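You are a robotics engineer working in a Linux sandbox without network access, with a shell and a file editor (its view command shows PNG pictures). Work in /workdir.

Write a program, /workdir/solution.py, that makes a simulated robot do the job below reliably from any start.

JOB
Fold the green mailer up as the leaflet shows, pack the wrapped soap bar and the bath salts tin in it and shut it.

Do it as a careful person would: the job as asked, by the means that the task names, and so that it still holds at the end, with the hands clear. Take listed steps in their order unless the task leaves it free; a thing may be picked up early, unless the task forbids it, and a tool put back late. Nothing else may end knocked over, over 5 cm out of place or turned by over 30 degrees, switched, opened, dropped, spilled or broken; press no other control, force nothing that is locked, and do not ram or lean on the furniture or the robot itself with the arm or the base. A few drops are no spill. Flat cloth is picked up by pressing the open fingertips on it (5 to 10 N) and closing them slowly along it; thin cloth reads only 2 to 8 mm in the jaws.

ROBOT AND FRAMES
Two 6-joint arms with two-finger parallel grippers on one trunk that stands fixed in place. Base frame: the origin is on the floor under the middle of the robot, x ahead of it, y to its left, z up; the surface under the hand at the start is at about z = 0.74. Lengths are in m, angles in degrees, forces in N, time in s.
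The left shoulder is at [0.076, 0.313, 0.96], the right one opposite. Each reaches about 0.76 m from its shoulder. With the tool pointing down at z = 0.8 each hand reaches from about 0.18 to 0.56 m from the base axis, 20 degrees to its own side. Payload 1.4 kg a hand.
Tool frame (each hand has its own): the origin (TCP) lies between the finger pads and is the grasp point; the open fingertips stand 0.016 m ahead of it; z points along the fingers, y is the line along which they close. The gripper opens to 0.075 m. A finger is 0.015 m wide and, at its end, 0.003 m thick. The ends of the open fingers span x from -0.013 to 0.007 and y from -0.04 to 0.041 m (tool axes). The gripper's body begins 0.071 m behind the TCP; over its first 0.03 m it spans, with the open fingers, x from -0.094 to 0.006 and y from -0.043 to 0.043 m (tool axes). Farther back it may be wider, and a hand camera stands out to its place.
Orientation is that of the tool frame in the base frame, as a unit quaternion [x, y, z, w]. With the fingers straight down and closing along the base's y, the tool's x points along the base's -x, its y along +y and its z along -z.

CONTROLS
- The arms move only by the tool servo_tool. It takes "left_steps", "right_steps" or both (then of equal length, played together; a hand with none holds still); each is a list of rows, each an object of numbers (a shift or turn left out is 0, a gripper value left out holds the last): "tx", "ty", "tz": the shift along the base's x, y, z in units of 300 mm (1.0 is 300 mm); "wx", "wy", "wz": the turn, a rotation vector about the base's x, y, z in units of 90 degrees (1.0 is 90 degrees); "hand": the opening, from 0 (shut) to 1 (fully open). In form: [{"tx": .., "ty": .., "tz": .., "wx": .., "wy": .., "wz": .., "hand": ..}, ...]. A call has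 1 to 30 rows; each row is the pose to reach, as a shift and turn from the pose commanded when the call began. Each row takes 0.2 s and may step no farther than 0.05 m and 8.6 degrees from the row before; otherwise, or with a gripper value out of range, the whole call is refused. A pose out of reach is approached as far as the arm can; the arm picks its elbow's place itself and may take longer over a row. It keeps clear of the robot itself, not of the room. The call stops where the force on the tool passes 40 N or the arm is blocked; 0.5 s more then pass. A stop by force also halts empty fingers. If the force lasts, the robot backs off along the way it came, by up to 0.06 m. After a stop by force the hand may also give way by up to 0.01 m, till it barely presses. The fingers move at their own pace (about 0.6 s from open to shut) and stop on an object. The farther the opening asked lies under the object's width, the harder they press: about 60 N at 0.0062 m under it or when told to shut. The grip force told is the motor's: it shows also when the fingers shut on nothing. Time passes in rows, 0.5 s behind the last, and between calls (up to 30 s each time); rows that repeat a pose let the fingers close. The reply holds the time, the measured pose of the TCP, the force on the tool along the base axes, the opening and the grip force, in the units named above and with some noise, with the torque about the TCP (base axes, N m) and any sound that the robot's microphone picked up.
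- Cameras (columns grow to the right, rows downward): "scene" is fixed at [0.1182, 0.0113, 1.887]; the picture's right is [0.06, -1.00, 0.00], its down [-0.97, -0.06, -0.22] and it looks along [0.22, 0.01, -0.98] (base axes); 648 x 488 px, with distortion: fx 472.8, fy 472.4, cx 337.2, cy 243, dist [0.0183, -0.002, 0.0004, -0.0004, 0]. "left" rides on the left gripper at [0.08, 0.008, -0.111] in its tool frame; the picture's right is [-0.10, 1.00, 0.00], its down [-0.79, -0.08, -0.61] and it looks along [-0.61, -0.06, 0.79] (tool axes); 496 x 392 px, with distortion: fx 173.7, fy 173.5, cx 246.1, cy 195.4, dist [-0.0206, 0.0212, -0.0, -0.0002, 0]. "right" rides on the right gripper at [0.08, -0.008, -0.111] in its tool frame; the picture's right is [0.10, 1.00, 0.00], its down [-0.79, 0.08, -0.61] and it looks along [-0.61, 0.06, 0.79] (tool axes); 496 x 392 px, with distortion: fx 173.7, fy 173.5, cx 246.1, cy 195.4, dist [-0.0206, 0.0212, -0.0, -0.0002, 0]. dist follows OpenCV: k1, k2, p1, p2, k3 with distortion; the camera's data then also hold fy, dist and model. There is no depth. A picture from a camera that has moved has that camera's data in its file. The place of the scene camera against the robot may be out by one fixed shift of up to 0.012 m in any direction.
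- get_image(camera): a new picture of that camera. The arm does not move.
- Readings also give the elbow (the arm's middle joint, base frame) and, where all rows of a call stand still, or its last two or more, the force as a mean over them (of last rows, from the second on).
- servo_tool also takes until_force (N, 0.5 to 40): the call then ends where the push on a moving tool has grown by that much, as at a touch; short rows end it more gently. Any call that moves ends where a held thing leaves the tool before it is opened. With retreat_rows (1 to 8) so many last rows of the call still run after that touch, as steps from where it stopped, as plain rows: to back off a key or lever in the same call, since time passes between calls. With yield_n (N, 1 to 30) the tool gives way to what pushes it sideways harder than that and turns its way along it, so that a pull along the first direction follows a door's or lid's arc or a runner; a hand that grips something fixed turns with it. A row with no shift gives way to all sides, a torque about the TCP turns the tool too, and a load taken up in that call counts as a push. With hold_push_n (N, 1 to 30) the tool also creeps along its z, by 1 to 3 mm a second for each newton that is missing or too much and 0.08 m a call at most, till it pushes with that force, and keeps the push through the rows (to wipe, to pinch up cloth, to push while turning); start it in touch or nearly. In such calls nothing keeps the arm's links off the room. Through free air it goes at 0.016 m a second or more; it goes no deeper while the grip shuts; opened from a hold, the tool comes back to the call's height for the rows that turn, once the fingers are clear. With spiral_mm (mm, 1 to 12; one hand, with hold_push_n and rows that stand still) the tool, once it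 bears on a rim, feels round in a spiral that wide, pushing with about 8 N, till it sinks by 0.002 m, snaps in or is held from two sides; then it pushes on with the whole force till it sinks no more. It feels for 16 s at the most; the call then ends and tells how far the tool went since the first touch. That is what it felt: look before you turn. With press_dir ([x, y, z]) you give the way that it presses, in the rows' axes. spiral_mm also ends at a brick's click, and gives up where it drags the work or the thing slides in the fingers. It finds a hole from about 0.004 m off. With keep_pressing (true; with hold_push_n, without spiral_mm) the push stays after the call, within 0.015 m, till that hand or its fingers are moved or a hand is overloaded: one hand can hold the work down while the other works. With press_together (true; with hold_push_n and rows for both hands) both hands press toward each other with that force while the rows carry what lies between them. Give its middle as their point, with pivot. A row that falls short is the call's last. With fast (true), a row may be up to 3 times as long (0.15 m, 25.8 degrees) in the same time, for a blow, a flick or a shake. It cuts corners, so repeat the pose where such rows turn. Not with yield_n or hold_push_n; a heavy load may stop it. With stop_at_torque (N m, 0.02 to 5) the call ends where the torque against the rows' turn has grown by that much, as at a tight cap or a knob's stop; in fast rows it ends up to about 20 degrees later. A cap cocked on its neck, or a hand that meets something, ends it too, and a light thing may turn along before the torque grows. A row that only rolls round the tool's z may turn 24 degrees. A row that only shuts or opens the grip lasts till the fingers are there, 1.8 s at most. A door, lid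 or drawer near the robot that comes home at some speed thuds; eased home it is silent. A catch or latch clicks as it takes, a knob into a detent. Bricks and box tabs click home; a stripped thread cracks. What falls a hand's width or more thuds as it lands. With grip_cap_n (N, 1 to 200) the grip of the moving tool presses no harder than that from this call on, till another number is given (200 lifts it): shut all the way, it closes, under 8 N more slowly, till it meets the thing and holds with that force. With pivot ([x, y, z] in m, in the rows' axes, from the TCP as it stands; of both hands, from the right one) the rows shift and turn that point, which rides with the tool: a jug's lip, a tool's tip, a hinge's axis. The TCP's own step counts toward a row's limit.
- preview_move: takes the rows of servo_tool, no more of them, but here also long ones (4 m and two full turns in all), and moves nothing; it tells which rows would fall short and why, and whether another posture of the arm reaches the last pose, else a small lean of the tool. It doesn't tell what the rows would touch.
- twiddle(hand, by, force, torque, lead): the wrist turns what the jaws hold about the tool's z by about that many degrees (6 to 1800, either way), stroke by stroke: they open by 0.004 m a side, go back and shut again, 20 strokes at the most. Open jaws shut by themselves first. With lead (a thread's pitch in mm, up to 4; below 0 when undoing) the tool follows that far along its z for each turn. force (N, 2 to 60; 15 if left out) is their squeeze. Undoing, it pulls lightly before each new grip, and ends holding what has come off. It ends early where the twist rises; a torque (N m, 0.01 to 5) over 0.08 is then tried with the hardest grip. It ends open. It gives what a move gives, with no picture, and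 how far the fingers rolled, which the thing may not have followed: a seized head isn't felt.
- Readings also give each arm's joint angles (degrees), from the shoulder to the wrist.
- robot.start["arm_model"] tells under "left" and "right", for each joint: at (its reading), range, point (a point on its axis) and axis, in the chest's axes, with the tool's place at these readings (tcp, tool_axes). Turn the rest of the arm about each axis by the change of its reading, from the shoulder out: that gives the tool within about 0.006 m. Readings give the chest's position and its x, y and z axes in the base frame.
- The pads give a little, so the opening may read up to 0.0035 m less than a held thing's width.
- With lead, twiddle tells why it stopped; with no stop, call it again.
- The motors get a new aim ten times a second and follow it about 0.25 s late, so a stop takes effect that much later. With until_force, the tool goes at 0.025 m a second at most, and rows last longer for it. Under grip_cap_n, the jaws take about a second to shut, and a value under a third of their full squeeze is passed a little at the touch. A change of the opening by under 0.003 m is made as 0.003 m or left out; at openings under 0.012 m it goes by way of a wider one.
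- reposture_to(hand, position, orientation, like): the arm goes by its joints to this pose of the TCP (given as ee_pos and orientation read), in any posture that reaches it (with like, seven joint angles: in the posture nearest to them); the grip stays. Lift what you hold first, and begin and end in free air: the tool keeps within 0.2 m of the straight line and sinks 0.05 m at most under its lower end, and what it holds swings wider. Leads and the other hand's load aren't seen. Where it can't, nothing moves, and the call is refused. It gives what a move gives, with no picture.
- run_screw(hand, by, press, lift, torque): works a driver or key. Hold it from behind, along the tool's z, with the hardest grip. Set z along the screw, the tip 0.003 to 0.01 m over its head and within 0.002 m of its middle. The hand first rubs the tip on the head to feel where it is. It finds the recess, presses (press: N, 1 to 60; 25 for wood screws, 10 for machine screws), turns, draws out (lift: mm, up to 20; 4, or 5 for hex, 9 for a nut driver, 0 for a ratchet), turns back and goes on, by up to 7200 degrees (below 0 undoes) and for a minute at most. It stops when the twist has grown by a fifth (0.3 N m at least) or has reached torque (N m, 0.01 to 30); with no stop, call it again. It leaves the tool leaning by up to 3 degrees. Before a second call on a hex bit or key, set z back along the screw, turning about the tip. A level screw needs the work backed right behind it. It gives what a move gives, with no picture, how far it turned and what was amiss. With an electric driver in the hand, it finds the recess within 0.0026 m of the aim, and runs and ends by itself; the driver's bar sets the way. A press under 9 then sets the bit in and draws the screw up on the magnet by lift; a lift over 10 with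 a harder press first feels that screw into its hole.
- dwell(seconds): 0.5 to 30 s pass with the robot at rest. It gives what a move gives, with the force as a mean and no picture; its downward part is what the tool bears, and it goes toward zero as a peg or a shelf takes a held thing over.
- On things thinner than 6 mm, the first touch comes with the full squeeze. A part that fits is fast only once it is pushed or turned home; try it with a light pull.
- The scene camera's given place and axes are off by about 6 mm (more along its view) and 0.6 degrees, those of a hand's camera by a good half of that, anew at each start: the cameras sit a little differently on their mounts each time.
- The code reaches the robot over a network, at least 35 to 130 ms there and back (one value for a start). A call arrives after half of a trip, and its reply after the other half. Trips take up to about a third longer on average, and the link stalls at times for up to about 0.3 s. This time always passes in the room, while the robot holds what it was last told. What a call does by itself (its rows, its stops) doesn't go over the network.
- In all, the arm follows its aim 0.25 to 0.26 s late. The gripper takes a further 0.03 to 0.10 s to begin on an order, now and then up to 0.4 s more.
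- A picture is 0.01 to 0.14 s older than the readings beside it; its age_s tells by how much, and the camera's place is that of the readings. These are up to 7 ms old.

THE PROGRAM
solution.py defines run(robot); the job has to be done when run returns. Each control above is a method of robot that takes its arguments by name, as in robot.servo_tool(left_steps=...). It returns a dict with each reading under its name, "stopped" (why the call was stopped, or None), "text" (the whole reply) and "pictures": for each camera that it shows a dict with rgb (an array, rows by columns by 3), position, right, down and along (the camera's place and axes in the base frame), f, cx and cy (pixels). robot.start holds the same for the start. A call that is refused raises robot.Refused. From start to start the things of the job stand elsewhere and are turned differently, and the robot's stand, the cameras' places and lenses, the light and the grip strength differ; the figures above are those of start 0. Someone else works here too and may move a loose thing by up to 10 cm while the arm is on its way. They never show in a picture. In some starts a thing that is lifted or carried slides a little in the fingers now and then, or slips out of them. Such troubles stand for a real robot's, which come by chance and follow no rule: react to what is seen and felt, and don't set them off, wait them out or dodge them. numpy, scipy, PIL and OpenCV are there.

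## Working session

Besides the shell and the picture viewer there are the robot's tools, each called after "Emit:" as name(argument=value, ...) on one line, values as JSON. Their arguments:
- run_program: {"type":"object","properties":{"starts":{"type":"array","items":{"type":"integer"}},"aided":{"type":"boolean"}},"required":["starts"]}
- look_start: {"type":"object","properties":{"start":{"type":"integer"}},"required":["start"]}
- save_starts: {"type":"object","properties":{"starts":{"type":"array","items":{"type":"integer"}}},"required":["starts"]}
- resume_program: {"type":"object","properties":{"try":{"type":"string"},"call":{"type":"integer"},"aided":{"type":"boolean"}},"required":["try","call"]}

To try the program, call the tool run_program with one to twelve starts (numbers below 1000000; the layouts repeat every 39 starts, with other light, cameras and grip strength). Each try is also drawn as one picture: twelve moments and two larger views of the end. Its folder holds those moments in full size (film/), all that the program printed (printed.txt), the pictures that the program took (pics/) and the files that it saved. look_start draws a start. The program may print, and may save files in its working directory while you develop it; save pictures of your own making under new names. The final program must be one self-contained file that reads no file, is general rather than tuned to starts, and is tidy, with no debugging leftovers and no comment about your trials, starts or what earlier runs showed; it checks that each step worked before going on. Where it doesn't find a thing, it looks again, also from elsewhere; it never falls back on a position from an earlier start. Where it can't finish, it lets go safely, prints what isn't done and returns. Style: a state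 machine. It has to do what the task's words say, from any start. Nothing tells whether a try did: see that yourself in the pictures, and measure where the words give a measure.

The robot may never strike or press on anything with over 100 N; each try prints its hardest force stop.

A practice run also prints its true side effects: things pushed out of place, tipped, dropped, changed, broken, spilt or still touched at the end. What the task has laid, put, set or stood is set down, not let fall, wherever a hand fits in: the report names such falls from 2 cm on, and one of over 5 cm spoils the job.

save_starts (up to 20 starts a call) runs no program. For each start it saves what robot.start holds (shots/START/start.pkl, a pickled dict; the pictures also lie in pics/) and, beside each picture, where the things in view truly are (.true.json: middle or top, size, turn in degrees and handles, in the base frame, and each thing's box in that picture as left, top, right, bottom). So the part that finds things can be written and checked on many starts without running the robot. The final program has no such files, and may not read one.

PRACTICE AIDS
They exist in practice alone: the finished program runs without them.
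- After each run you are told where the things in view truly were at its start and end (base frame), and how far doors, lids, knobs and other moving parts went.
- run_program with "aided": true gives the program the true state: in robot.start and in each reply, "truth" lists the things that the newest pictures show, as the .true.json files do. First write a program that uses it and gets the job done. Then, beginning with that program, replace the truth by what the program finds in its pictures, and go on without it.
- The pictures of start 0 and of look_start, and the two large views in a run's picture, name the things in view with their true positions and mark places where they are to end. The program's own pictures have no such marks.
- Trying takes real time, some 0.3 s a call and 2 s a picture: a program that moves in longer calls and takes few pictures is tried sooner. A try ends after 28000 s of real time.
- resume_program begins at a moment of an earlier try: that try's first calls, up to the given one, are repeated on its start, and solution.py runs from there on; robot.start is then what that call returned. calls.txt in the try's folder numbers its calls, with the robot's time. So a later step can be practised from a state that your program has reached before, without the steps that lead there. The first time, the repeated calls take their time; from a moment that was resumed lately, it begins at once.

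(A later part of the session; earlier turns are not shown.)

```bash
cd /workdir && cat src/a_geo.py src/b_cam.py src/c_arm.py src/d_rig.py
```

```text
import collections
import contextlib
import itertools
import re

import numpy as np
import cv2
from scipy.ndimage import median_filter, minimum_filter1d
from scipy.optimize import least_squares
from scipy.spatial.transform import Rotation

TABLE = 0.740                 # height of the table top
CARD = 0.002                  # thickness of the board
SIDES = ('left', 'right')
UP = np.array([0.0, 0.0, 1.0])
DOWN = np.diag([-1.0, 1.0, -1.0])      # fingers straight down, camera toward the robot


class Trouble(Exception):
    """A step did not work."""


class Moved(Trouble):
    """A loose thing is not where it should be."""


# ---------------------------------------------------------------- geometry

def vec(*a):
    return np.array(a, float)


def mm(*a):
    return np.array(a, float) / 1000


def unit(v):
    return np.asarray(v, float) / (np.linalg.norm(v) + 1e-12)


def skew(a):
    return np.array([[0, -a[2], a[1]], [a[2], 0, -a[0]], [-a[1], a[0], 0]], float)


def spin(w):
    """Rotation matrix of a rotation vector."""
    return cv2.Rodrigues(np.asarray(w, float))[0]


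def rotvec(R):
    return Rotation.from_matrix(R).as_rotvec()


def turn(axis, degrees):
    return spin(unit(axis) * np.radians(degrees))


def rx(degrees):
    return turn((1, 0, 0), degrees)


def ry(degrees):
    return turn((0, 1, 0), degrees)


def rz(degrees):
    return turn((0, 0, 1), degrees)


def wrap(degrees):
    return (degrees + 180) % 360 - 180


def heading(v):
    return np.degrees(np.arctan2(v[1], v[0]))


def aim(z, x):
    """The tool's axes with the fingers along z and the camera side toward x."""
    z = unit(z)
    x = unit(np.asarray(x, float) - z * np.dot(x, z))
    return np.column_stack([x, np.cross(z, x), z])


class Pose:
    """A rigid transform; pose @ pose chains them, pose(points) maps points."""

    def __init__(self, t=(0, 0, 0), R=None):
        self.t = np.array(t, float)
        self.R = np.eye(3) if R is None else R

    def __matmul__(self, other):
        return Pose(self.R @ other.t + self.t, self.R @ other.R)

    def __call__(self, points):
        return points @ self.R.T + self.t

    def inverse(self):
        return Pose(-self.R.T @ self.t, self.R.T)

    def nudged(self, x):
        """Shifted by x[:3] and turned about its origin by x[3:], in the outer axes."""
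        return Pose(self.t + x[:3], spin(x[3:]) @ self.R)

    def minus(self, other):
        return np.r_[self.t - other.t, rotvec(self.R @ other.R.T)]


def gap(a, b):
    """How far apart two poses are; a degree counts as 3 mm."""
    step = a.minus(b)
    return np.hypot(np.linalg.norm(step[:3]), 0.17 * np.linalg.norm(step[3:]))


def sin(degrees):
    return np.sin(np.radians(degrees))


def cos(degrees):
    return np.cos(np.radians(degrees))


# ---------------------------------------------------------------- pictures

TABLE_COLOUR = vec(122, 130, 121)       # every camera is balanced to show the table like this


def greenness(colour):
    return (colour[..., 1] - (colour[..., 0] + colour[..., 2]) / 2) / (colour.sum(-1) + 30)


def warmth(colour):
    return (colour[..., 0] - colour[..., 2]) / (colour.sum(-1) + 30)


class View:
    """A picture with its lens and its camera's pose."""

    def __init__(self, picture, name, gains=1.0):
        self.name = name
        self.rgb = picture['rgb']
        self.h, self.w = self.rgb.shape[:2]
        axes = np.column_stack([picture['right'], picture['down'], picture['along']])
        self.told = Pose(picture['position'], Rotation.from_matrix(axes).as_matrix())
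        self.pose = self.told
        self.f = vec(picture['f'], picture.get('fy', picture['f']))
        self.c = vec(picture['cx'], picture['cy'])
        self.k = np.array(picture.get('dist', np.zeros(5)), float)
        self.balance(gains)

    def balance(self, gains):
        self.colour = (self.rgb * gains).astype(np.float32)
        self.soft = cv2.GaussianBlur(self.colour, (0, 0), 0.7)
        self.green = greenness(self.soft)

    def lens(self, P):
        z = np.maximum(P[..., 2], 1e-3)
        x, y = np.clip(P[..., 0] / z, -2.2, 2.2), np.clip(P[..., 1] / z, -2.2, 2.2)
        r2, k = x * x + y * y, self.k
        g = 1 + r2 * (k[0] + r2 * (k[1] + r2 * k[4]))
        u = x * g + 2 * k[2] * x * y + k[3] * (r2 + 2 * x * x)
        v = y * g + k[2] * (r2 + 2 * y * y) + 2 * k[3] * x * y
        return np.stack([u, v], -1) * self.f + self.c

    def project(self, points, pose=None):
        pose = pose or self.pose
        return self.lens((points - pose.t) @ pose.R)

    def inside(self, uv, border=0):
        return (uv >= border).all(-1) & (uv <= vec(self.w, self.h) - 1 - border).all(-1)

    def colours(self, grid):
        """The colours at a grid of points; black where they are out of view."""
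        local = (grid - self.pose.t) @ self.pose.R
        uv = self.lens(local)
        return sample(self.soft, uv) * (self.inside(uv) & (local[..., 2] > 0.02))[..., None]


def sample(image, uv):
    """The image's values at an array of places of shape (rows, columns, 2)."""
    uv = uv.astype(np.float32)
    return cv2.remap(image, uv[..., 0], uv[..., 1], cv2.INTER_LINEAR, borderMode=cv2.BORDER_REPLICATE)


# ---------------------------------------------------------------- the arms

JOINTS = [0, 1, 3, 4, 5, 6]                       # the joints that exist, of the seven that are read
STIFFNESS = vec(80, 80, 80, 10, 10, 10)           # N m per radian
PLAY = np.radians([0.15, 0.04, 0.0, 0.05, 0.15, 0.13])
TIP = Pose(mm(0, 0, 16))                          # the end of the fingers, from the TCP
OPENING = 0.075
BODY_FRONT, BODY_TOP = 0.172, 0.852               # the robot's own platform, which the hands keep clear of
HAND_BALLS = np.array([mm(0, 2, 0, 6), mm(0, -2, 0, 6), mm(-10, 16, -55, 8), mm(-10, -16, -55, 8), mm(80, 0, -127, 24),
                       mm(-10, 40, -90, 8), mm(-10, -40, -90, 8), mm(-90, 40, -90, 8), mm(-90, -40, -90, 8),
                       mm(-44, 0, -150, 38), mm(-44, 0, -250, 38)])
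FINGERS = np.array([mm(x, side * np.interp(z, (0, 20, 40, 55), (2.5, 8, 15, 24)), -z)       # their skin, when shut
                    for z in range(0, 56, 2) for side in (-1, 1)
                    for x in np.linspace(np.interp(z, (0, 20, 40, 55), (-7, -26, -47, -72)), 6, 12)])


def hand_balls(tip, grip):
    """The middles and radii of balls that outline a hand with its fingertips at this pose."""
    middles = HAND_BALLS[:, :3].copy()
    middles[:4, 1] += np.sign(middles[:4, 1]) * (grip or 0) / 2
    return tip(middles), HAND_BALLS[:, 3]


class Arm:
    """One arm's kinematics, and the difference between where it is read to be and where it is."""

    def __init__(self, name, start):
        model, chest = start['arm_model'][name], np.array(start['chest position'])
        self.name = name
        self.side = 1 if name == 'left' else -1
        self.at = np.radians(model['at'])[JOINTS]
        self.range = np.radians(model['range'])[JOINTS]
        self.points = np.array(model['point'])[JOINTS] + chest
        self.axes = np.array([unit(a) for a in np.array(model['axis'])[JOINTS]])
        self.cross = [skew(a) for a in self.axes]
        self.cross2 = [K @ K for K in self.cross]
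        self.tcp = Pose(np.array(model['tcp']) + chest,
                        Rotation.from_matrix(np.transpose(model['tool_axes'])).as_matrix())
        self.ordered = self.reading(start)
        self.q = self.solve(self.ordered, self.at)[0]
        self.told_mount = self.ordered.inverse() @ View(start['pictures'][name], name).told
        self.lag = np.zeros(6)
        self.errors = np.zeros(16)                # joint zeros, camera mount, sag
        self.tip_in_camera = self.told_mount.inverse() @ TIP
        self.rest = self.solve(Pose((0.33, self.side * 0.18, 0.86), DOWN), self.q)[0]

    def reading(self, reply):
        return Pose(reply[self.name + '_ee_pos'], Rotation.from_quat(reply[self.name + '_orientation']).as_matrix())

    def chain(self, q):
        """The TCP's pose, and each joint's point and axis."""
        R, t, points, axes = np.eye(3), np.zeros(3), np.zeros((6, 3)), np.zeros((6, 3))
        sines, cosines = np.sin(q - self.at), np.cos(q - self.at)
        for i in range(6):
            points[i], axes[i] = R @ self.points[i] + t, R @ self.axes[i]
            R = R @ (np.eye(3) + sines[i] * self.cross[i] + (1 - cosines[i]) * self.cross2[i])
            t = points[i] - R @ self.points[i]
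        return Pose(t, R) @ self.tcp, points, axes

    def solve(self, goal, q):
        """Joint angles near q that put the TCP at the goal, and by how far they miss it."""
        q = q.copy()
        for _ in range(25):
            pose, points, axes = self.chain(q)
            miss = np.r_[goal.t - pose.t, 0.2 * cv2.Rodrigues(goal.R @ pose.R.T)[0].ravel()]
            if np.linalg.norm(miss) < 2e-5:
                break
            J = np.vstack([np.cross(axes, pose.t - points).T, 0.2 * axes.T])
            step = np.linalg.solve(J.T @ J + 1e-6 * np.eye(6), J.T @ miss)
            q += step * min(1, 0.3 / np.abs(step).max())
            q = np.clip(q, self.range[:, 0] - 0.5, self.range[:, 1] + 0.5)
            q[2] = max(q[2], 0.0)
        return q, np.linalg.norm(miss)

    def weight(self, q):
        """The share of a full load that gravity puts on each joint."""
        pose, points, axes = self.chain(q)
        centres = np.array([(points[1] + points[2]) / 2, (points[2] + points[3]) / 2, points[4], pose(mm(-45, 0, -100))])
        masses = vec(1.5, 1.0, 0.7, 0.6)
        torque = [axes[j] @ np.cross(masses[k:] @ (centres[k:] - points[j]), -9.8 * UP)
                  for j, k in enumerate((0, 0, 1, 2, 3, 3))]
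        return np.array(torque) / vec(1, 6, 4, 1, 1, 1)

    def slack(self, q, errors):
        """True joint angles less those that are read."""
        return errors[:6] + self.weight(q) * np.r_[0, np.radians([0.15, 0.8, 0.4, 0.8]) + errors[12:], 0]

    def mount(self, errors):
        return self.told_mount.nudged(errors[6:12])

    def camera_pose(self, q, lag, errors=None):
        errors = self.errors if errors is None else errors
        return self.chain(q + self.slack(q, errors) - PLAY * lag)[0] @ self.mount(errors)

    def tip_pose(self, q=None):
        """Where the fingertips truly are."""
        return self.camera_pose(self.q if q is None else q, self.lag) @ self.tip_in_camera

    def angles_for(self, tip, q):
        """The readings at which the fingertips truly stand at this pose, or None if it is out of reach."""
        goal = tip @ (self.mount(self.errors) @ self.tip_in_camera).inverse()
        true, miss = self.solve(goal, q + self.errors[:6])
        return true - self.slack(true, self.errors) if miss < 1e-3 else None

    def room(self, q, grip, load):
        """What is left, with and without the order for this load: degrees to the joints' ends or mm to the platform."""
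        if q is None:
            return -90.0
        rooms = []
        for angles in (q, q + self.give(q, load)) if load.any() else (q,):
            middles, radii = hand_balls(self.chain(angles)[0] @ TIP, grip)
            rooms += [np.degrees(np.minimum(angles - self.range[:, 0], self.range[:, 1] - angles).min()),
                      (np.degrees(angles[2]) - 10) / 2.5,                # a straight elbow pushes badly
                      1000 * (np.maximum(middles[:, 0] - BODY_FRONT, middles[:, 2] - BODY_TOP) - radii).min()]
        return min(rooms)

    def order_for(self, q, lag):
        """The order that leaves the joints at q, when each comes there in the sense of lag."""
        load = self.weight(q)
        friction = vec(0.30, 0.27, 0.0, 0.48, 0.58, 0.58) + vec(0, 0.58, 0.63, 0.25, 0.9, 0) * np.abs(load)
        droop = vec(0, 0.06, 0.04, 0.3, 1.1, 0) * load
        return q + np.radians(friction * lag - droop)

    def give(self, q, load):
        """The joint orders beyond the arm's place that make the fingertips push with this force and torque."""
        pose, points, axes = self.chain(q)
        return (np.cross(axes, pose(TIP.t) - points) @ load[:3] + axes @ load[3:]) / STIFFNESS


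# ---------------------------------------------------------------- moving

class Key:
    """A pose of the fingertips on a path, with the opening (m), the push (N) and the torque (N m) to have there."""

    def __init__(self, t, R, grip=None, push=(0, 0, 0), wait=0, speed=None, torque=(0, 0, 0)):
        self.pose, self.load = Pose(t, R), np.array([*push, *torque], float)
        self.grip, self.push, self.wait, self.speed = grip, self.load[:3], wait, speed

    def carried(self, by):
        """This key, shifted and turned by a pose."""
        return Key(by(self.pose.t), by.R @ self.pose.R, self.grip, by.R @ self.push, self.wait, self.speed, by.R @ self.load[3:])


class Rig:
    """Both arms, moved by the true place of their fingertips, and the cameras."""

    def __init__(self, robot):
        self.robot = robot
        self.reply = robot.start
        self.arms = {name: Arm(name, robot.start) for name in SIDES}
        self.keys = {name: self.here(name) for name in SIDES}
        self.scene_pose = View(robot.start['pictures']['scene'], 'scene').told
        self.gains = {}
        self.clicks = 0
        self.astray = set()

    def tip(self, name):
        return self.arms[name].tip_pose()

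    def here(self, name):
        pose = self.tip(name)
        return Key(pose.t, pose.R)

    def width(self, name):
        return self.reply[name + '_width']

    def look(self, name):
        reply = self.robot.get_image(camera=name)
        self.clicks += reply['text'].lower().count('click')
        view = View(reply['pictures'][name], name, self.gains.get(name, 1.0))
        if name == 'scene':
            view.pose = self.scene_pose
        else:
            arm = self.arms[name]
            view.q, view.lag = arm.solve(view.told @ arm.told_mount.inverse(), arm.q)[0], arm.lag.copy()
            view.pose = arm.camera_pose(view.q, view.lag)
        return view

    def rows(self, paths, speed):
        """The paths cut into rows of 0.2 s: for each hand a list of (pose, grip, load)."""
        rows = {name: [] for name in paths}
        last = {name: self.keys[name] for name in paths}
        for i in range(max(len(path) for path in paths.values())):
            keys = {name: path[min(i, len(path) - 1)] for name, path in paths.items()}
            steps = {name: keys[name].pose.minus(last[name].pose) for name in paths}
            pace = 0.2 * min(key.speed or speed for key in keys.values())
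            count = max(max(np.linalg.norm(s[:3]) / pace, np.linalg.norm(s[3:]) / min(0.12, 8 * pace))
                        for s in steps.values())
            count, wait = max(1, int(np.ceil(count))), max(key.wait for key in keys.values())
            for name, key in keys.items():
                for k in [*range(1, count + 1), *[count] * wait]:
                    share = k / count
                    rows[name].append((last[name].pose.nudged(steps[name] * share), key.grip,
                                       last[name].load + (key.load - last[name].load) * share))
            last = keys
        return rows

    def orders(self, name, rows):
        """TCP orders for these rows, with the joints' friction and the push allowed for."""
        arm = self.arms[name]
        q, lag, orders = arm.q, arm.lag.copy(), []
        for pose, grip, load in rows:
            new = arm.angles_for(pose, q)
            if arm.room(new, grip, load) < 0.5:
                raise Trouble(f'the {name} hand cannot reach {np.round(pose.t, 3)}')
            moving = np.abs(new - q) > 3e-4
            lag = np.where(moving, np.sign(new - q), lag)
            q = np.where(moving, new, q)
            orders.append((arm.chain(arm.order_for(new, lag) + arm.give(new, load))[0], grip))
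        arm.lag = lag
        return orders

    def move(self, speed=0.15, settle=1, squeeze=None, **paths):
        """Takes the hands through their keys together; squeeze (N) caps their grip from now on."""
        paths = {name: path if isinstance(path, list) else [path] for name, path in paths.items()}
        rows = self.rows(paths, speed)
        orders = {name: self.orders(name, r + r[-1:] * settle) for name, r in rows.items()}
        for name, path in paths.items():
            self.keys[name] = path[-1]
        self.send(orders, {'grip_cap_n': squeeze} if squeeze else {})

    def trim(self, name, ways=np.eye(3), tolerance=0.0015, most=0.012):
        """Orders the hand beyond its last key, along these directions, till the fingertips have got there."""
        key, extra = self.keys[name], np.zeros(3)
        for _ in range(3):
            miss = (ways @ (key.pose.t - self.tip(name).t)) @ ways
            if np.linalg.norm(miss) < tolerance:
                break
            extra += 0.8 * miss
            extra *= min(1, most / np.linalg.norm(extra))
            self.move(**{name: Key(key.pose.t + extra, key.pose.R, push=key.push)})

    def wait(self, seconds):
        self.ask('dwell', seconds=seconds)

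    def send(self, orders, options):
        """Plays the orders in calls of 30 rows at most, and in rows that are short enough."""
        while next(iter(orders.values())):
            last = {name: self.arms[name].ordered for name in orders}
            split = {name: [] for name in orders}
            for row in zip(*orders.values()):
                steps = [pose.minus(last[name]) for name, (pose, _) in zip(orders, row)]
                count = int(max(max(np.linalg.norm(s[:3]) / 0.048, np.linalg.norm(s[3:]) / 0.145) for s in steps)) + 1
                for name, step, (pose, grip) in zip(orders, steps, row):
                    split[name] += [(last[name].nudged(step * k / count), grip) for k in range(1, count + 1)]
                    last[name] = pose
            played = self.play({name: rows[:30] for name, rows in split.items()}, options)
            orders = {name: rows[played:] for name, rows in split.items()}

    def play(self, orders, options):
        """Makes one call, and gives the number of rows that it got through."""
        call, standing = dict(options), {name: [(self.arms[name].ordered, None)] * 2 for name in SIDES if name not in orders}
        for name, rows in orders.items():
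            arm, steps = self.arms[name], []
            for pose, grip in rows:
                step = pose.minus(arm.ordered) / np.repeat([0.3, np.pi / 2], 3)
                steps.append(dict(zip(('tx', 'ty', 'tz', 'wx', 'wy', 'wz'), map(float, step))))
                if grip is not None:
                    steps[-1]['hand'] = float(np.clip(grip / OPENING, 0, 1))
            call[name + '_steps'] = steps
        self.ask('servo_tool', **call)
        for name, rows in orders.items():
            self.arms[name].ordered = rows[-1][0]
        stop, short = self.reply['stopped'], re.search(r'out of reach[^:]*: rows? (\d+)', self.reply['text'])
        if not (stop or short):
            return len(steps)
        self.astray = set(SIDES)
        for name, arm in self.arms.items():
            if stop or name in orders:
                arm.ordered = arm.reading(self.reply) if stop else orders[name][int(short[1]) - 1][0]
        cause = re.search(r'row (\d+) \((\w+) hand\): (.*)', stop or '')
        if cause and not short and (cause[2] in standing or 'held thing left' in cause[3]):
            for name in SIDES:                    # grips are checked apart, and a hand that only holds may take a jolt
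                self.realign(name)
            if standing:
                self.send(standing, {})
            return max(1, int(cause[1]) - 1)
        self.keys = {name: self.here(name) for name in SIDES}
        raise Trouble(f"a move was stopped: {stop or 'out of reach'}")

    def realign(self, name):
        """Makes the hand's standing order certain again after a move that was cut short."""
        goal = self.arms[name].ordered
        with contextlib.suppress(Trouble):
            if name in self.astray:
                self.ask('reposture_to', hand=name, position=goal.t.tolist(), like=self.reply[name + '_joint angles'],
                         orientation=Rotation.from_matrix(goal.R).as_quat().tolist())
                self.astray.remove(name)

    def ask(self, control, **arguments):
        try:
            self.reply = reply = getattr(self.robot, control)(**arguments)
        except self.robot.Refused as refusal:
            raise Trouble(f'a move was refused: {refusal}') from None
        self.clicks += reply['text'].lower().count('click')
        for arm in self.arms.values():
            arm.q = arm.solve(arm.reading(reply), np.radians(reply[arm.name + '_joint angles'])[JOINTS])[0]
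```

```bash
cd /workdir && cat exp/dev.py exp/ops.py; cat src/l_plan.py; grep -n "note(\|peek(\|rep(\|save(\|surveyed(\|Moved" src/*.py
```

```text
import pickle, builtins, base64, time, zlib
np.set_printoptions(precision=4, suppress=True, linewidth=220)
def note(*a):
    if isinstance(__import__('sys')._getframe(1).f_locals.get('self'),Rehearsal): return
    with open('log.txt','a') as f: builtins.print(*a,file=f)
TNAME={'front wall':'front','back wall':'back','lid':'lid','tuck flap':'tuck'}
for _s,_n in (('right','R'),('left','L')):
    for _a,_b in (('outer wall','outer'),('wall top','top'),('inner wall','inner'),('front ear','earF'),('back ear','earB'),('lid wing','wing')): TNAME[f'{_s} {_a}']=_b+_n
class Spy:
    """dev: counts calls, keeps the truth"""
    def __init__(s,robot,start=None,n=0): s.r=robot; s.start=start or robot.start; s.n=n; s.truth={}; s.fresh={}; s.Refused=robot.Refused
    def __getattr__(s,k):
        if k.startswith('__') or k=='r': raise AttributeError(k)
        def f(**kw):
            out=getattr(s.r,k)(**kw); s.n+=1
            if k=='servo_tool':
                s.fresh={}
                for l in out['text'].split('\n'):
                    if not l.startswith(('clock','left_','right_','chest','left joints','right joints','stops so far')): note('   TEXT',s.n,l)
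            for t in out.get('truth',[]) if k=='get_image' else []:
                n=t['name'].replace('green mailer ',''); n=TNAME.get(n,n); s.truth[n]=t; s.fresh[n]=t; s.__dict__.setdefault('all',{})[n]=t
            return out
        return f
    def __getstate__(s): return {k:v for k,v in s.__dict__.items() if k not in('r','Refused')}
    def __setstate__(s,d): s.__dict__.update(d)
def tstr(T):
    m=T.get('green mailer'); s=f"M {m['centre']} yaw {m['yaw']} tilt {m['tilt']} " if m else ''
    return s+' '.join(f"{k}={T[k]['now']:.0f}" for k in NAMES if k in T and abs(T[k]['now'])>=0.5)
def tell(job,tag='',cams=('scene',)):
    vs=[job.rig.look(c) for c in cams]; note(f'[{job.rig.robot.n}]',tag,tstr(job.rig.robot.fresh)); return vs
def rep(job,name,tag=''):
    if isinstance(job,Rehearsal): return
    rig=job.rig; e=rig.tip(name).minus(rig.keys[name].pose)
    loc=job.box.pose.inverse()(rig.tip(name).t)*1000 if job.box is not None else ''
    note(f'   [{rig.robot.n}]',tag,name,'tip',np.round(rig.tip(name).t,4),'box',np.round(loc,1),'err',np.round(e[:3]*1000,1),np.round(np.degrees(e[3:]),1),'F',rig.reply[name+'_ft_force'],'w',rig.width(name))
def true_box(job):
    T=job.rig.robot.truth; m=T['green mailer']
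    return Mailer.lying(*m['centre'][:2],m['yaw'],{k:T[k]['now'] for k in NAMES[1:] if k in T})
def _enc(o):
    if type(o).__name__ in ('Pose','Arm','Rig','Key','Mailer','Job','Spy','Table','Thing'):
        return {'__cls__':type(o).__name__,'d':{k:_enc(v) for k,v in (o.__getstate__() if isinstance(o,Spy) else o.__dict__).items() if k not in('start','views')}}
    if isinstance(o,dict): return {k:_enc(v) for k,v in o.items() if k not in('pictures',)}
    if isinstance(o,(list,tuple)): return type(o)(_enc(v) for v in o)
    return o
def _dec(o):
    if isinstance(o,dict) and '__cls__' in o:
        c=globals()[o['__cls__']]; x=c.__new__(c); x.__dict__.update({k:_dec(v) for k,v in o['d'].items()})
        if c.__name__=='Key' and not hasattr(x,'load'): x.load=np.r_[x.push,0,0,0]
        return x
    if isinstance(o,dict): return {k:_dec(v) for k,v in o.items()}
    if isinstance(o,(list,tuple)): return type(o)(_dec(v) for v in o)
    return o
def save(job,tag='',machine=None):
    if machine: job.progress=(len(machine.stages),machine.stages[0][0].purpose,[st.purpose for st in machine.stages[0]].count(machine.stages[0][0].purpose),machine.tries[machine.stages[0][0]])
    n=job.rig.robot.n; pickle.dump(_enc(job),open(f'state_{n}.pkl','wb')); note(f'SAVED call {n} t={job.rig.reply["clock"]}',tag)
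def begin(robot):
    if STATE is None: return Job(Spy(robot))
    job=min((_dec(pickle.loads(zlib.decompress(base64.b64decode(S)))) for S in STATE),key=lambda j:abs(j.rig.reply['clock']-robot.start['clock'])+1000*np.abs(np.subtract(j.rig.reply['left_ee_pos'],robot.start['left_ee_pos'])).sum()); job.__dict__.setdefault('loose',set()); job.__dict__.setdefault('lost',set()); job.rig.__dict__.setdefault('astray',set()); job.rig.robot.r=robot; job.rig.robot.Refused=robot.Refused; return job
_look=Rig.look
def vdump(v,job):
    d=dict(name=v.name,png=cv2.imencode('.png',v.rgb[...,::-1])[1].tobytes(),t=v.pose.t,R=v.pose.R,f=v.f,c=v.c,k=v.k,gains=job.rig.gains.get(v.name,1.0))
    return d
def machine_of(job):
    m=Machine(job)
    if hasattr(job,'progress'):
        if len(job.progress)==3: a=job.progress[0]; m.stages=m.stages[len(m.stages)-a:]; job.pinned=job.pinned and (job.pinned[0],job.pinned[1],job.raised(job.rig.here(HAND[job.pinned[0]]),0.09))
        else:
            a,p,c,t=job.progress; m.stages=m.stages[len(m.stages)-a:]; I=[i for i,st in enumerate(m.stages[0]) if st.purpose==p]
            if I: m.stages[0]=m.stages[0][I[-c]:]; m.tries[m.stages[0][0]]=t
        m.placed=m.cleared=True; m.survey=m.choose
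    return m
def run(robot):
    job=begin(robot)
    try: main(job)
    except Exception:
        import traceback; note(traceback.format_exc())
    save(job,'end')
def true_pose(job):
    T=job.rig.robot.truth; m=T['green mailer']; F=job.rig.robot.fresh
    yaw=m['yaw']
    ax=[(F[k]['pivot'],mm(*p,0)) for k,p in (('outerL',(-90.8,0)),('outerR',(90.8,0))) if k in F]
    if len(ax)==2: yaw=(yaw+yaw+wrap(heading(np.subtract(ax[1][0],ax[0][0]))-yaw))/2
    return Mailer.lying(*m['centre'][:2],yaw).pose
def sync(job,tag='',cams=('scene',)):
    """dev: the box from the truth"""
    vs=tell(job,tag,cams); T=job.rig.robot.truth
    if not hasattr(job,'shift'): job.shift=job.box.pose@true_pose(job).inverse()
    job.box=Mailer(job.shift@true_pose(job),{k:T[k]['now'] for k in NAMES[1:] if k in T}); return vs
PEEK=False
def _peek(job,s,tag):
    if PEEK: tell(job,'  . '+tag,(HAND[s],))
    rep(job,HAND[s],'' if PEEK else tag)
    if job.pinned and job.pinned[0]!=s: rep(job,HAND[-s],'PIN')
Job.peek=_peek
def _surveyed(job,views):
    T=job.rig.robot.truth
    note('table near',job.table.near,'far',np.round(job.table.far[40:-40:12],2))
    if 'green mailer' in T:
        job.shift=job.box.pose@true_pose(job).inverse(); note('shift',job.shift.minus(Pose()))
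        for th,n in zip(job.things.values(),('wrapped soap bar','bath salts tin')):
            if n in T: note('  ',th.name,th.pose.t,'err',np.round((th.pose.t-job.shift(np.array(T[n]['centre'])))[:2]*1000,1))
    save(job,'surveyed')
Job.surveyed=_surveyed
_see0,_track0=Job.see,track
def _see(job,pose=None,**angles):
    global JOB
    JOB=job; job.__dict__.setdefault('loose',set()); job.rig.robot.all={}
    return _see0(job,pose,**angles)
Job.see=_see
def track(sights,before,pose,angles,touched):
    job=JOB; rig=job.rig; dump=[dict(vdump(s.view,job),doubt=(s.doubt[0],np.degrees(s.doubt[3]))) for s in sights]
    t0=time.process_time(); m,share=_track0(sights,before,pose,angles,touched); dt=time.process_time()-t0
    T=rig.robot.all; true=None; txt=''
    if 'green mailer' in T:
        tp=job.shift@true_pose(job); true=(tp.t,tp.R,{k:T[k]['now'] for k in NAMES[1:] if k in T},T['green mailer']['tilt'])
        txt=f"err {np.round(m.pose.minus(tp)[[0,1,5]]*(1000,1000,57.3),1)} tilt {true[3]}"
    A=true[2] if true else {}
    ang=' '.join(f"{k}{'*'*(k in angles)}={m.angles[k]:.0f}"+(f"({m.angles[k]-A[k]:+.0f})" if k in A else '') for k in NAMES[1:] if k in touched or abs(A.get(k,m.angles[k])-m.angles[k])>3)
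    note(f'[{rig.robot.n}] SEE {share:.2f} {dt:.1f}s at',np.round(m.pose.t[:2],3),round(m.yaw,1),'off',np.round(m.pose.minus(pose)[[0,1,5]]*(1000,1000,57.3),1),txt,ang)
    pickle.dump(dict(views=dump,before=(before.pose.t,before.pose.R,before.angles),true=true,got=(m.pose.t,m.pose.R,m.angles,share),
        pose=(pose.t,pose.R),angles=angles,touched=set(touched),pinned=job.pinned and job.pinned[:2],
        things={n:(t.pose.t,t.pose.R) for n,t in job.things.items()},tips={h:(rig.tip(h).t,rig.tip(h).R,rig.width(h),rig.keys[h].push) for h in SIDES}),open(f'see_{rig.robot.n:04d}.pkl','wb'))
    return m,share
def fine(job,*names): note('     ',' '.join(f"{k}={job.rig.robot.truth[k]['now']}" for k in names))

    # ------------------------------------------------------------ room to work

    def slack(self, s, *keys):
        """The least room that these keys leave to a hand.

        It is counted in degrees to the joints' ends, and in steps of 3 mm to the table's edge and to what stands
        at the back.
        """
        arm, rooms = self.rig.arms[HAND[s]], []
        for key in keys:
            edge = key.pose.t[0] - abs(key.pose.R[0, 1]) * (key.grip or 0) / 2 - self.table.near if key.push[2] < -2 else 1.0
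            rooms += [min(self.table.clearance(*hand_balls(key.pose, key.grip)), edge) / 0.003,
                      arm.room(arm.angles_for(key.pose, arm.rest), key.grip, key.load)]
        return min(rooms)

    def rehearse(self, steps):
        """Gives the slack that these steps would have, as a function of the mailer's pose and of the least that matters."""
        actor, back = Rehearsal(self), self.box.pose.inverse()
        points = [self.box.rim()[0][::3]]
        for step in steps:
            step.act(actor)
            actor.box = actor.box.folded(**{name: angle for name, (angle, _) in step.outcome.items()})
            points.append(actor.box.rim()[0][::3])
        points = back(np.vstack(points))
        keys = [(s, key.carried(back)) for s in HAND for key in actor.rig.noted[HAND[s]]]

        def slack(pose, enough=-90.0):
            least = 90.0
            for i, (s, key) in enumerate(keys):
                least = min(least, self.slack(s, key.carried(pose)))
                if least < enough:
                    keys.insert(0, keys.pop(i))           # the likeliest to rule out the next pose too
                    return least
            return min(least, self.table.clearance(pose(points)) / 0.003)
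        return slack

    def place_for(self, steps):
        """A pose of the mailer that leaves room for these steps and is near the usual one; and the slack there."""
        slack, best, merit = self.rehearse(steps), (None, -90.0), -10.0
        for pose in PLACES:
            enough = max(merit + 40 * gap(pose, HOME), 2.0)
            if enough >= AMPLE:
                break
            if pose.t[0] > self.table.near + 0.05 and (room := slack(pose, enough)) > enough:
                best, merit = (pose, room), min(room, AMPLE) - 40 * gap(pose, HOME)
        return best


class StandIn:
    """Takes the rig's place in a rehearsal: notes the keys and moves nothing."""

    def __init__(self, rig):
        self.keys, self.clicks, self.noted = dict(rig.keys), 0, {name: [] for name in SIDES}

    def move(self, speed=None, settle=None, squeeze=None, **paths):
        for name, path in paths.items():
            path = path if isinstance(path, list) else [path]
            for key in path:
                if not any(gap(key.pose, other.pose) < 0.008 and key.push[2] > other.push[2] - 2
                           for other in self.noted[name][-3:]):
                    self.noted[name].append(key)
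            self.keys[name] = path[-1]

    def tip(self, name):
        return self.keys[name].pose

    def trim(self, *_, **__):
        pass

    def wait(self, _):
        pass


class Rehearsal(Job):
    """Goes through steps in thought, each with the result that is expected of it."""

    def __init__(self, job):
        self.rig, self.box, self.things, self.pinned = StandIn(job.rig), job.box, job.things, None
        self.loose, self.attempt = set(), 0

    def see(self, *_):
        pass

    def peek(self, *_):
        pass

    def slack(self, *_):
        return AMPLE

    def gripping(self, *_):
        return True

    def seat_tabs(self, s):
        super().seat_tabs(s)
        return True

    def pack(self, thing):
        self.unpin()
        self.go(thing.side, self.packing_keys(thing))


src/a_geo.py:23:class Moved(Trouble):
src/f_see.py:150:    note('calibrated', len(shots), 'rms', np.sqrt((fit.fun[35:] ** 2).mean()), marks, fit.x)
src/g_job.py:79:        note('search', blank.pose.t, blank.yaw, score)
src/g_job.py:95:        note('blank', self.box.pose.t, self.box.yaw, 'scene', scene.pose.minus(scene.told))
src/g_job.py:101:        self.surveyed(views)
src/h_fold.py:73:            raise Moved(f'the {name} is not in the fingers')
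src/h_fold.py:103:            raise Moved('the mailer has slid')
src/h_fold.py:109:            raise Moved('the mailer had been moved')
src/h_fold.py:140:        self.peek(s, 'tipped')
src/h_fold.py:164:        self.peek(s, f'pressed {panel} {end}')
src/i_walls.py:30:        self.peek(LEFT, 'astride')
src/i_walls.py:33:        self.peek(LEFT, 'gripped')
src/i_walls.py:45:        self.peek(LEFT, 'raised')
src/i_walls.py:59:        self.peek(LEFT, 'back over')
src/i_walls.py:80:        self.peek(LEFT, '60')
src/i_walls.py:90:        self.peek(s, 'touch up')
src/i_walls.py:133:            self.peek(s, 'rolled')
src/i_walls.py:153:        self.peek(s, 'outer up')
src/i_walls.py:157:        self.peek(s, 'arc')
src/i_walls.py:161:                self.peek(s, f'harder {force}')
src/i_walls.py:175:        self.peek(s, 'outer up')
src/i_walls.py:186:        self.peek(s, 'pinched')
src/i_walls.py:194:            self.peek(s, 'dragged')
src/j_lid.py:18:        self.peek(LEFT, 'tuck gripped')
src/j_lid.py:22:        self.peek(LEFT, 'tuck over')
src/j_lid.py:42:        self.peek(s, 'wing bent')
src/j_lid.py:69:        self.peek(s, 'half')
src/j_lid.py:71:        self.peek(s, 'swept')
src/j_lid.py:73:        self.peek(s, 'under')
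src/j_lid.py:75:        self.peek(s, 'pinched')
src/j_lid.py:102:        self.peek(-1, 'behind')
src/j_lid.py:104:        self.peek(-1, '52')
src/j_lid.py:106:        self.peek(-1, 'alone')
src/j_lid.py:108:        self.peek(-1, '74')
src/j_lid.py:134:        self.peek(1, 'at tuck')
src/j_lid.py:137:        self.peek(1, 'bent')
src/j_lid.py:139:        self.peek(1, 'entered')
src/j_lid.py:144:        self.peek(1, 'opened')
src/j_lid.py:159:        self.peek(1, 'down')
src/k_move.py:43:        for name in SIDES: rep(self, name, 'down')
src/k_move.py:47:            rep(self, name, 'dragged')
src/k_move.py:49:        for name in SIDES: rep(self, name, 'trimmed')
src/k_move.py:122:        note('hover', thing.name, round(score, 2), pose.minus(thing.pose))
src/k_move.py:134:            raise Moved(f'the {thing.name} had been moved')
src/k_move.py:145:            raise Moved(f'the {thing.name} is not in the fingers')
src/k_move.py:164:            raise Moved(f'the {thing.name} had been moved')
src/k_move.py:204:            raise Moved(f'the {thing.name} lay awkwardly')
src/k_move.py:223:        note('packed', thing.name, round(score, 2), self.box.pose.inverse()(thing.pose.t))
src/l_plan.py:85:    def peek(self, *_):
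src/m_machine.py:80:                note('TROUBLE', trouble)
src/m_machine.py:130:                note('PLACE', goal.t, round(heading(goal.R[:, 0])), count, len(rest), 'room', round(room), 'here', round(slack(job.box.pose)), 'gap', round(gap(job.box.pose, goal), 3))
src/m_machine.py:140:        note('STEP', step.purpose, self.tries[step] + 1)
src/m_machine.py:141:        save(self.job, machine=self)
src/m_machine.py:170:        note('GIVE UP', self.reason)
```

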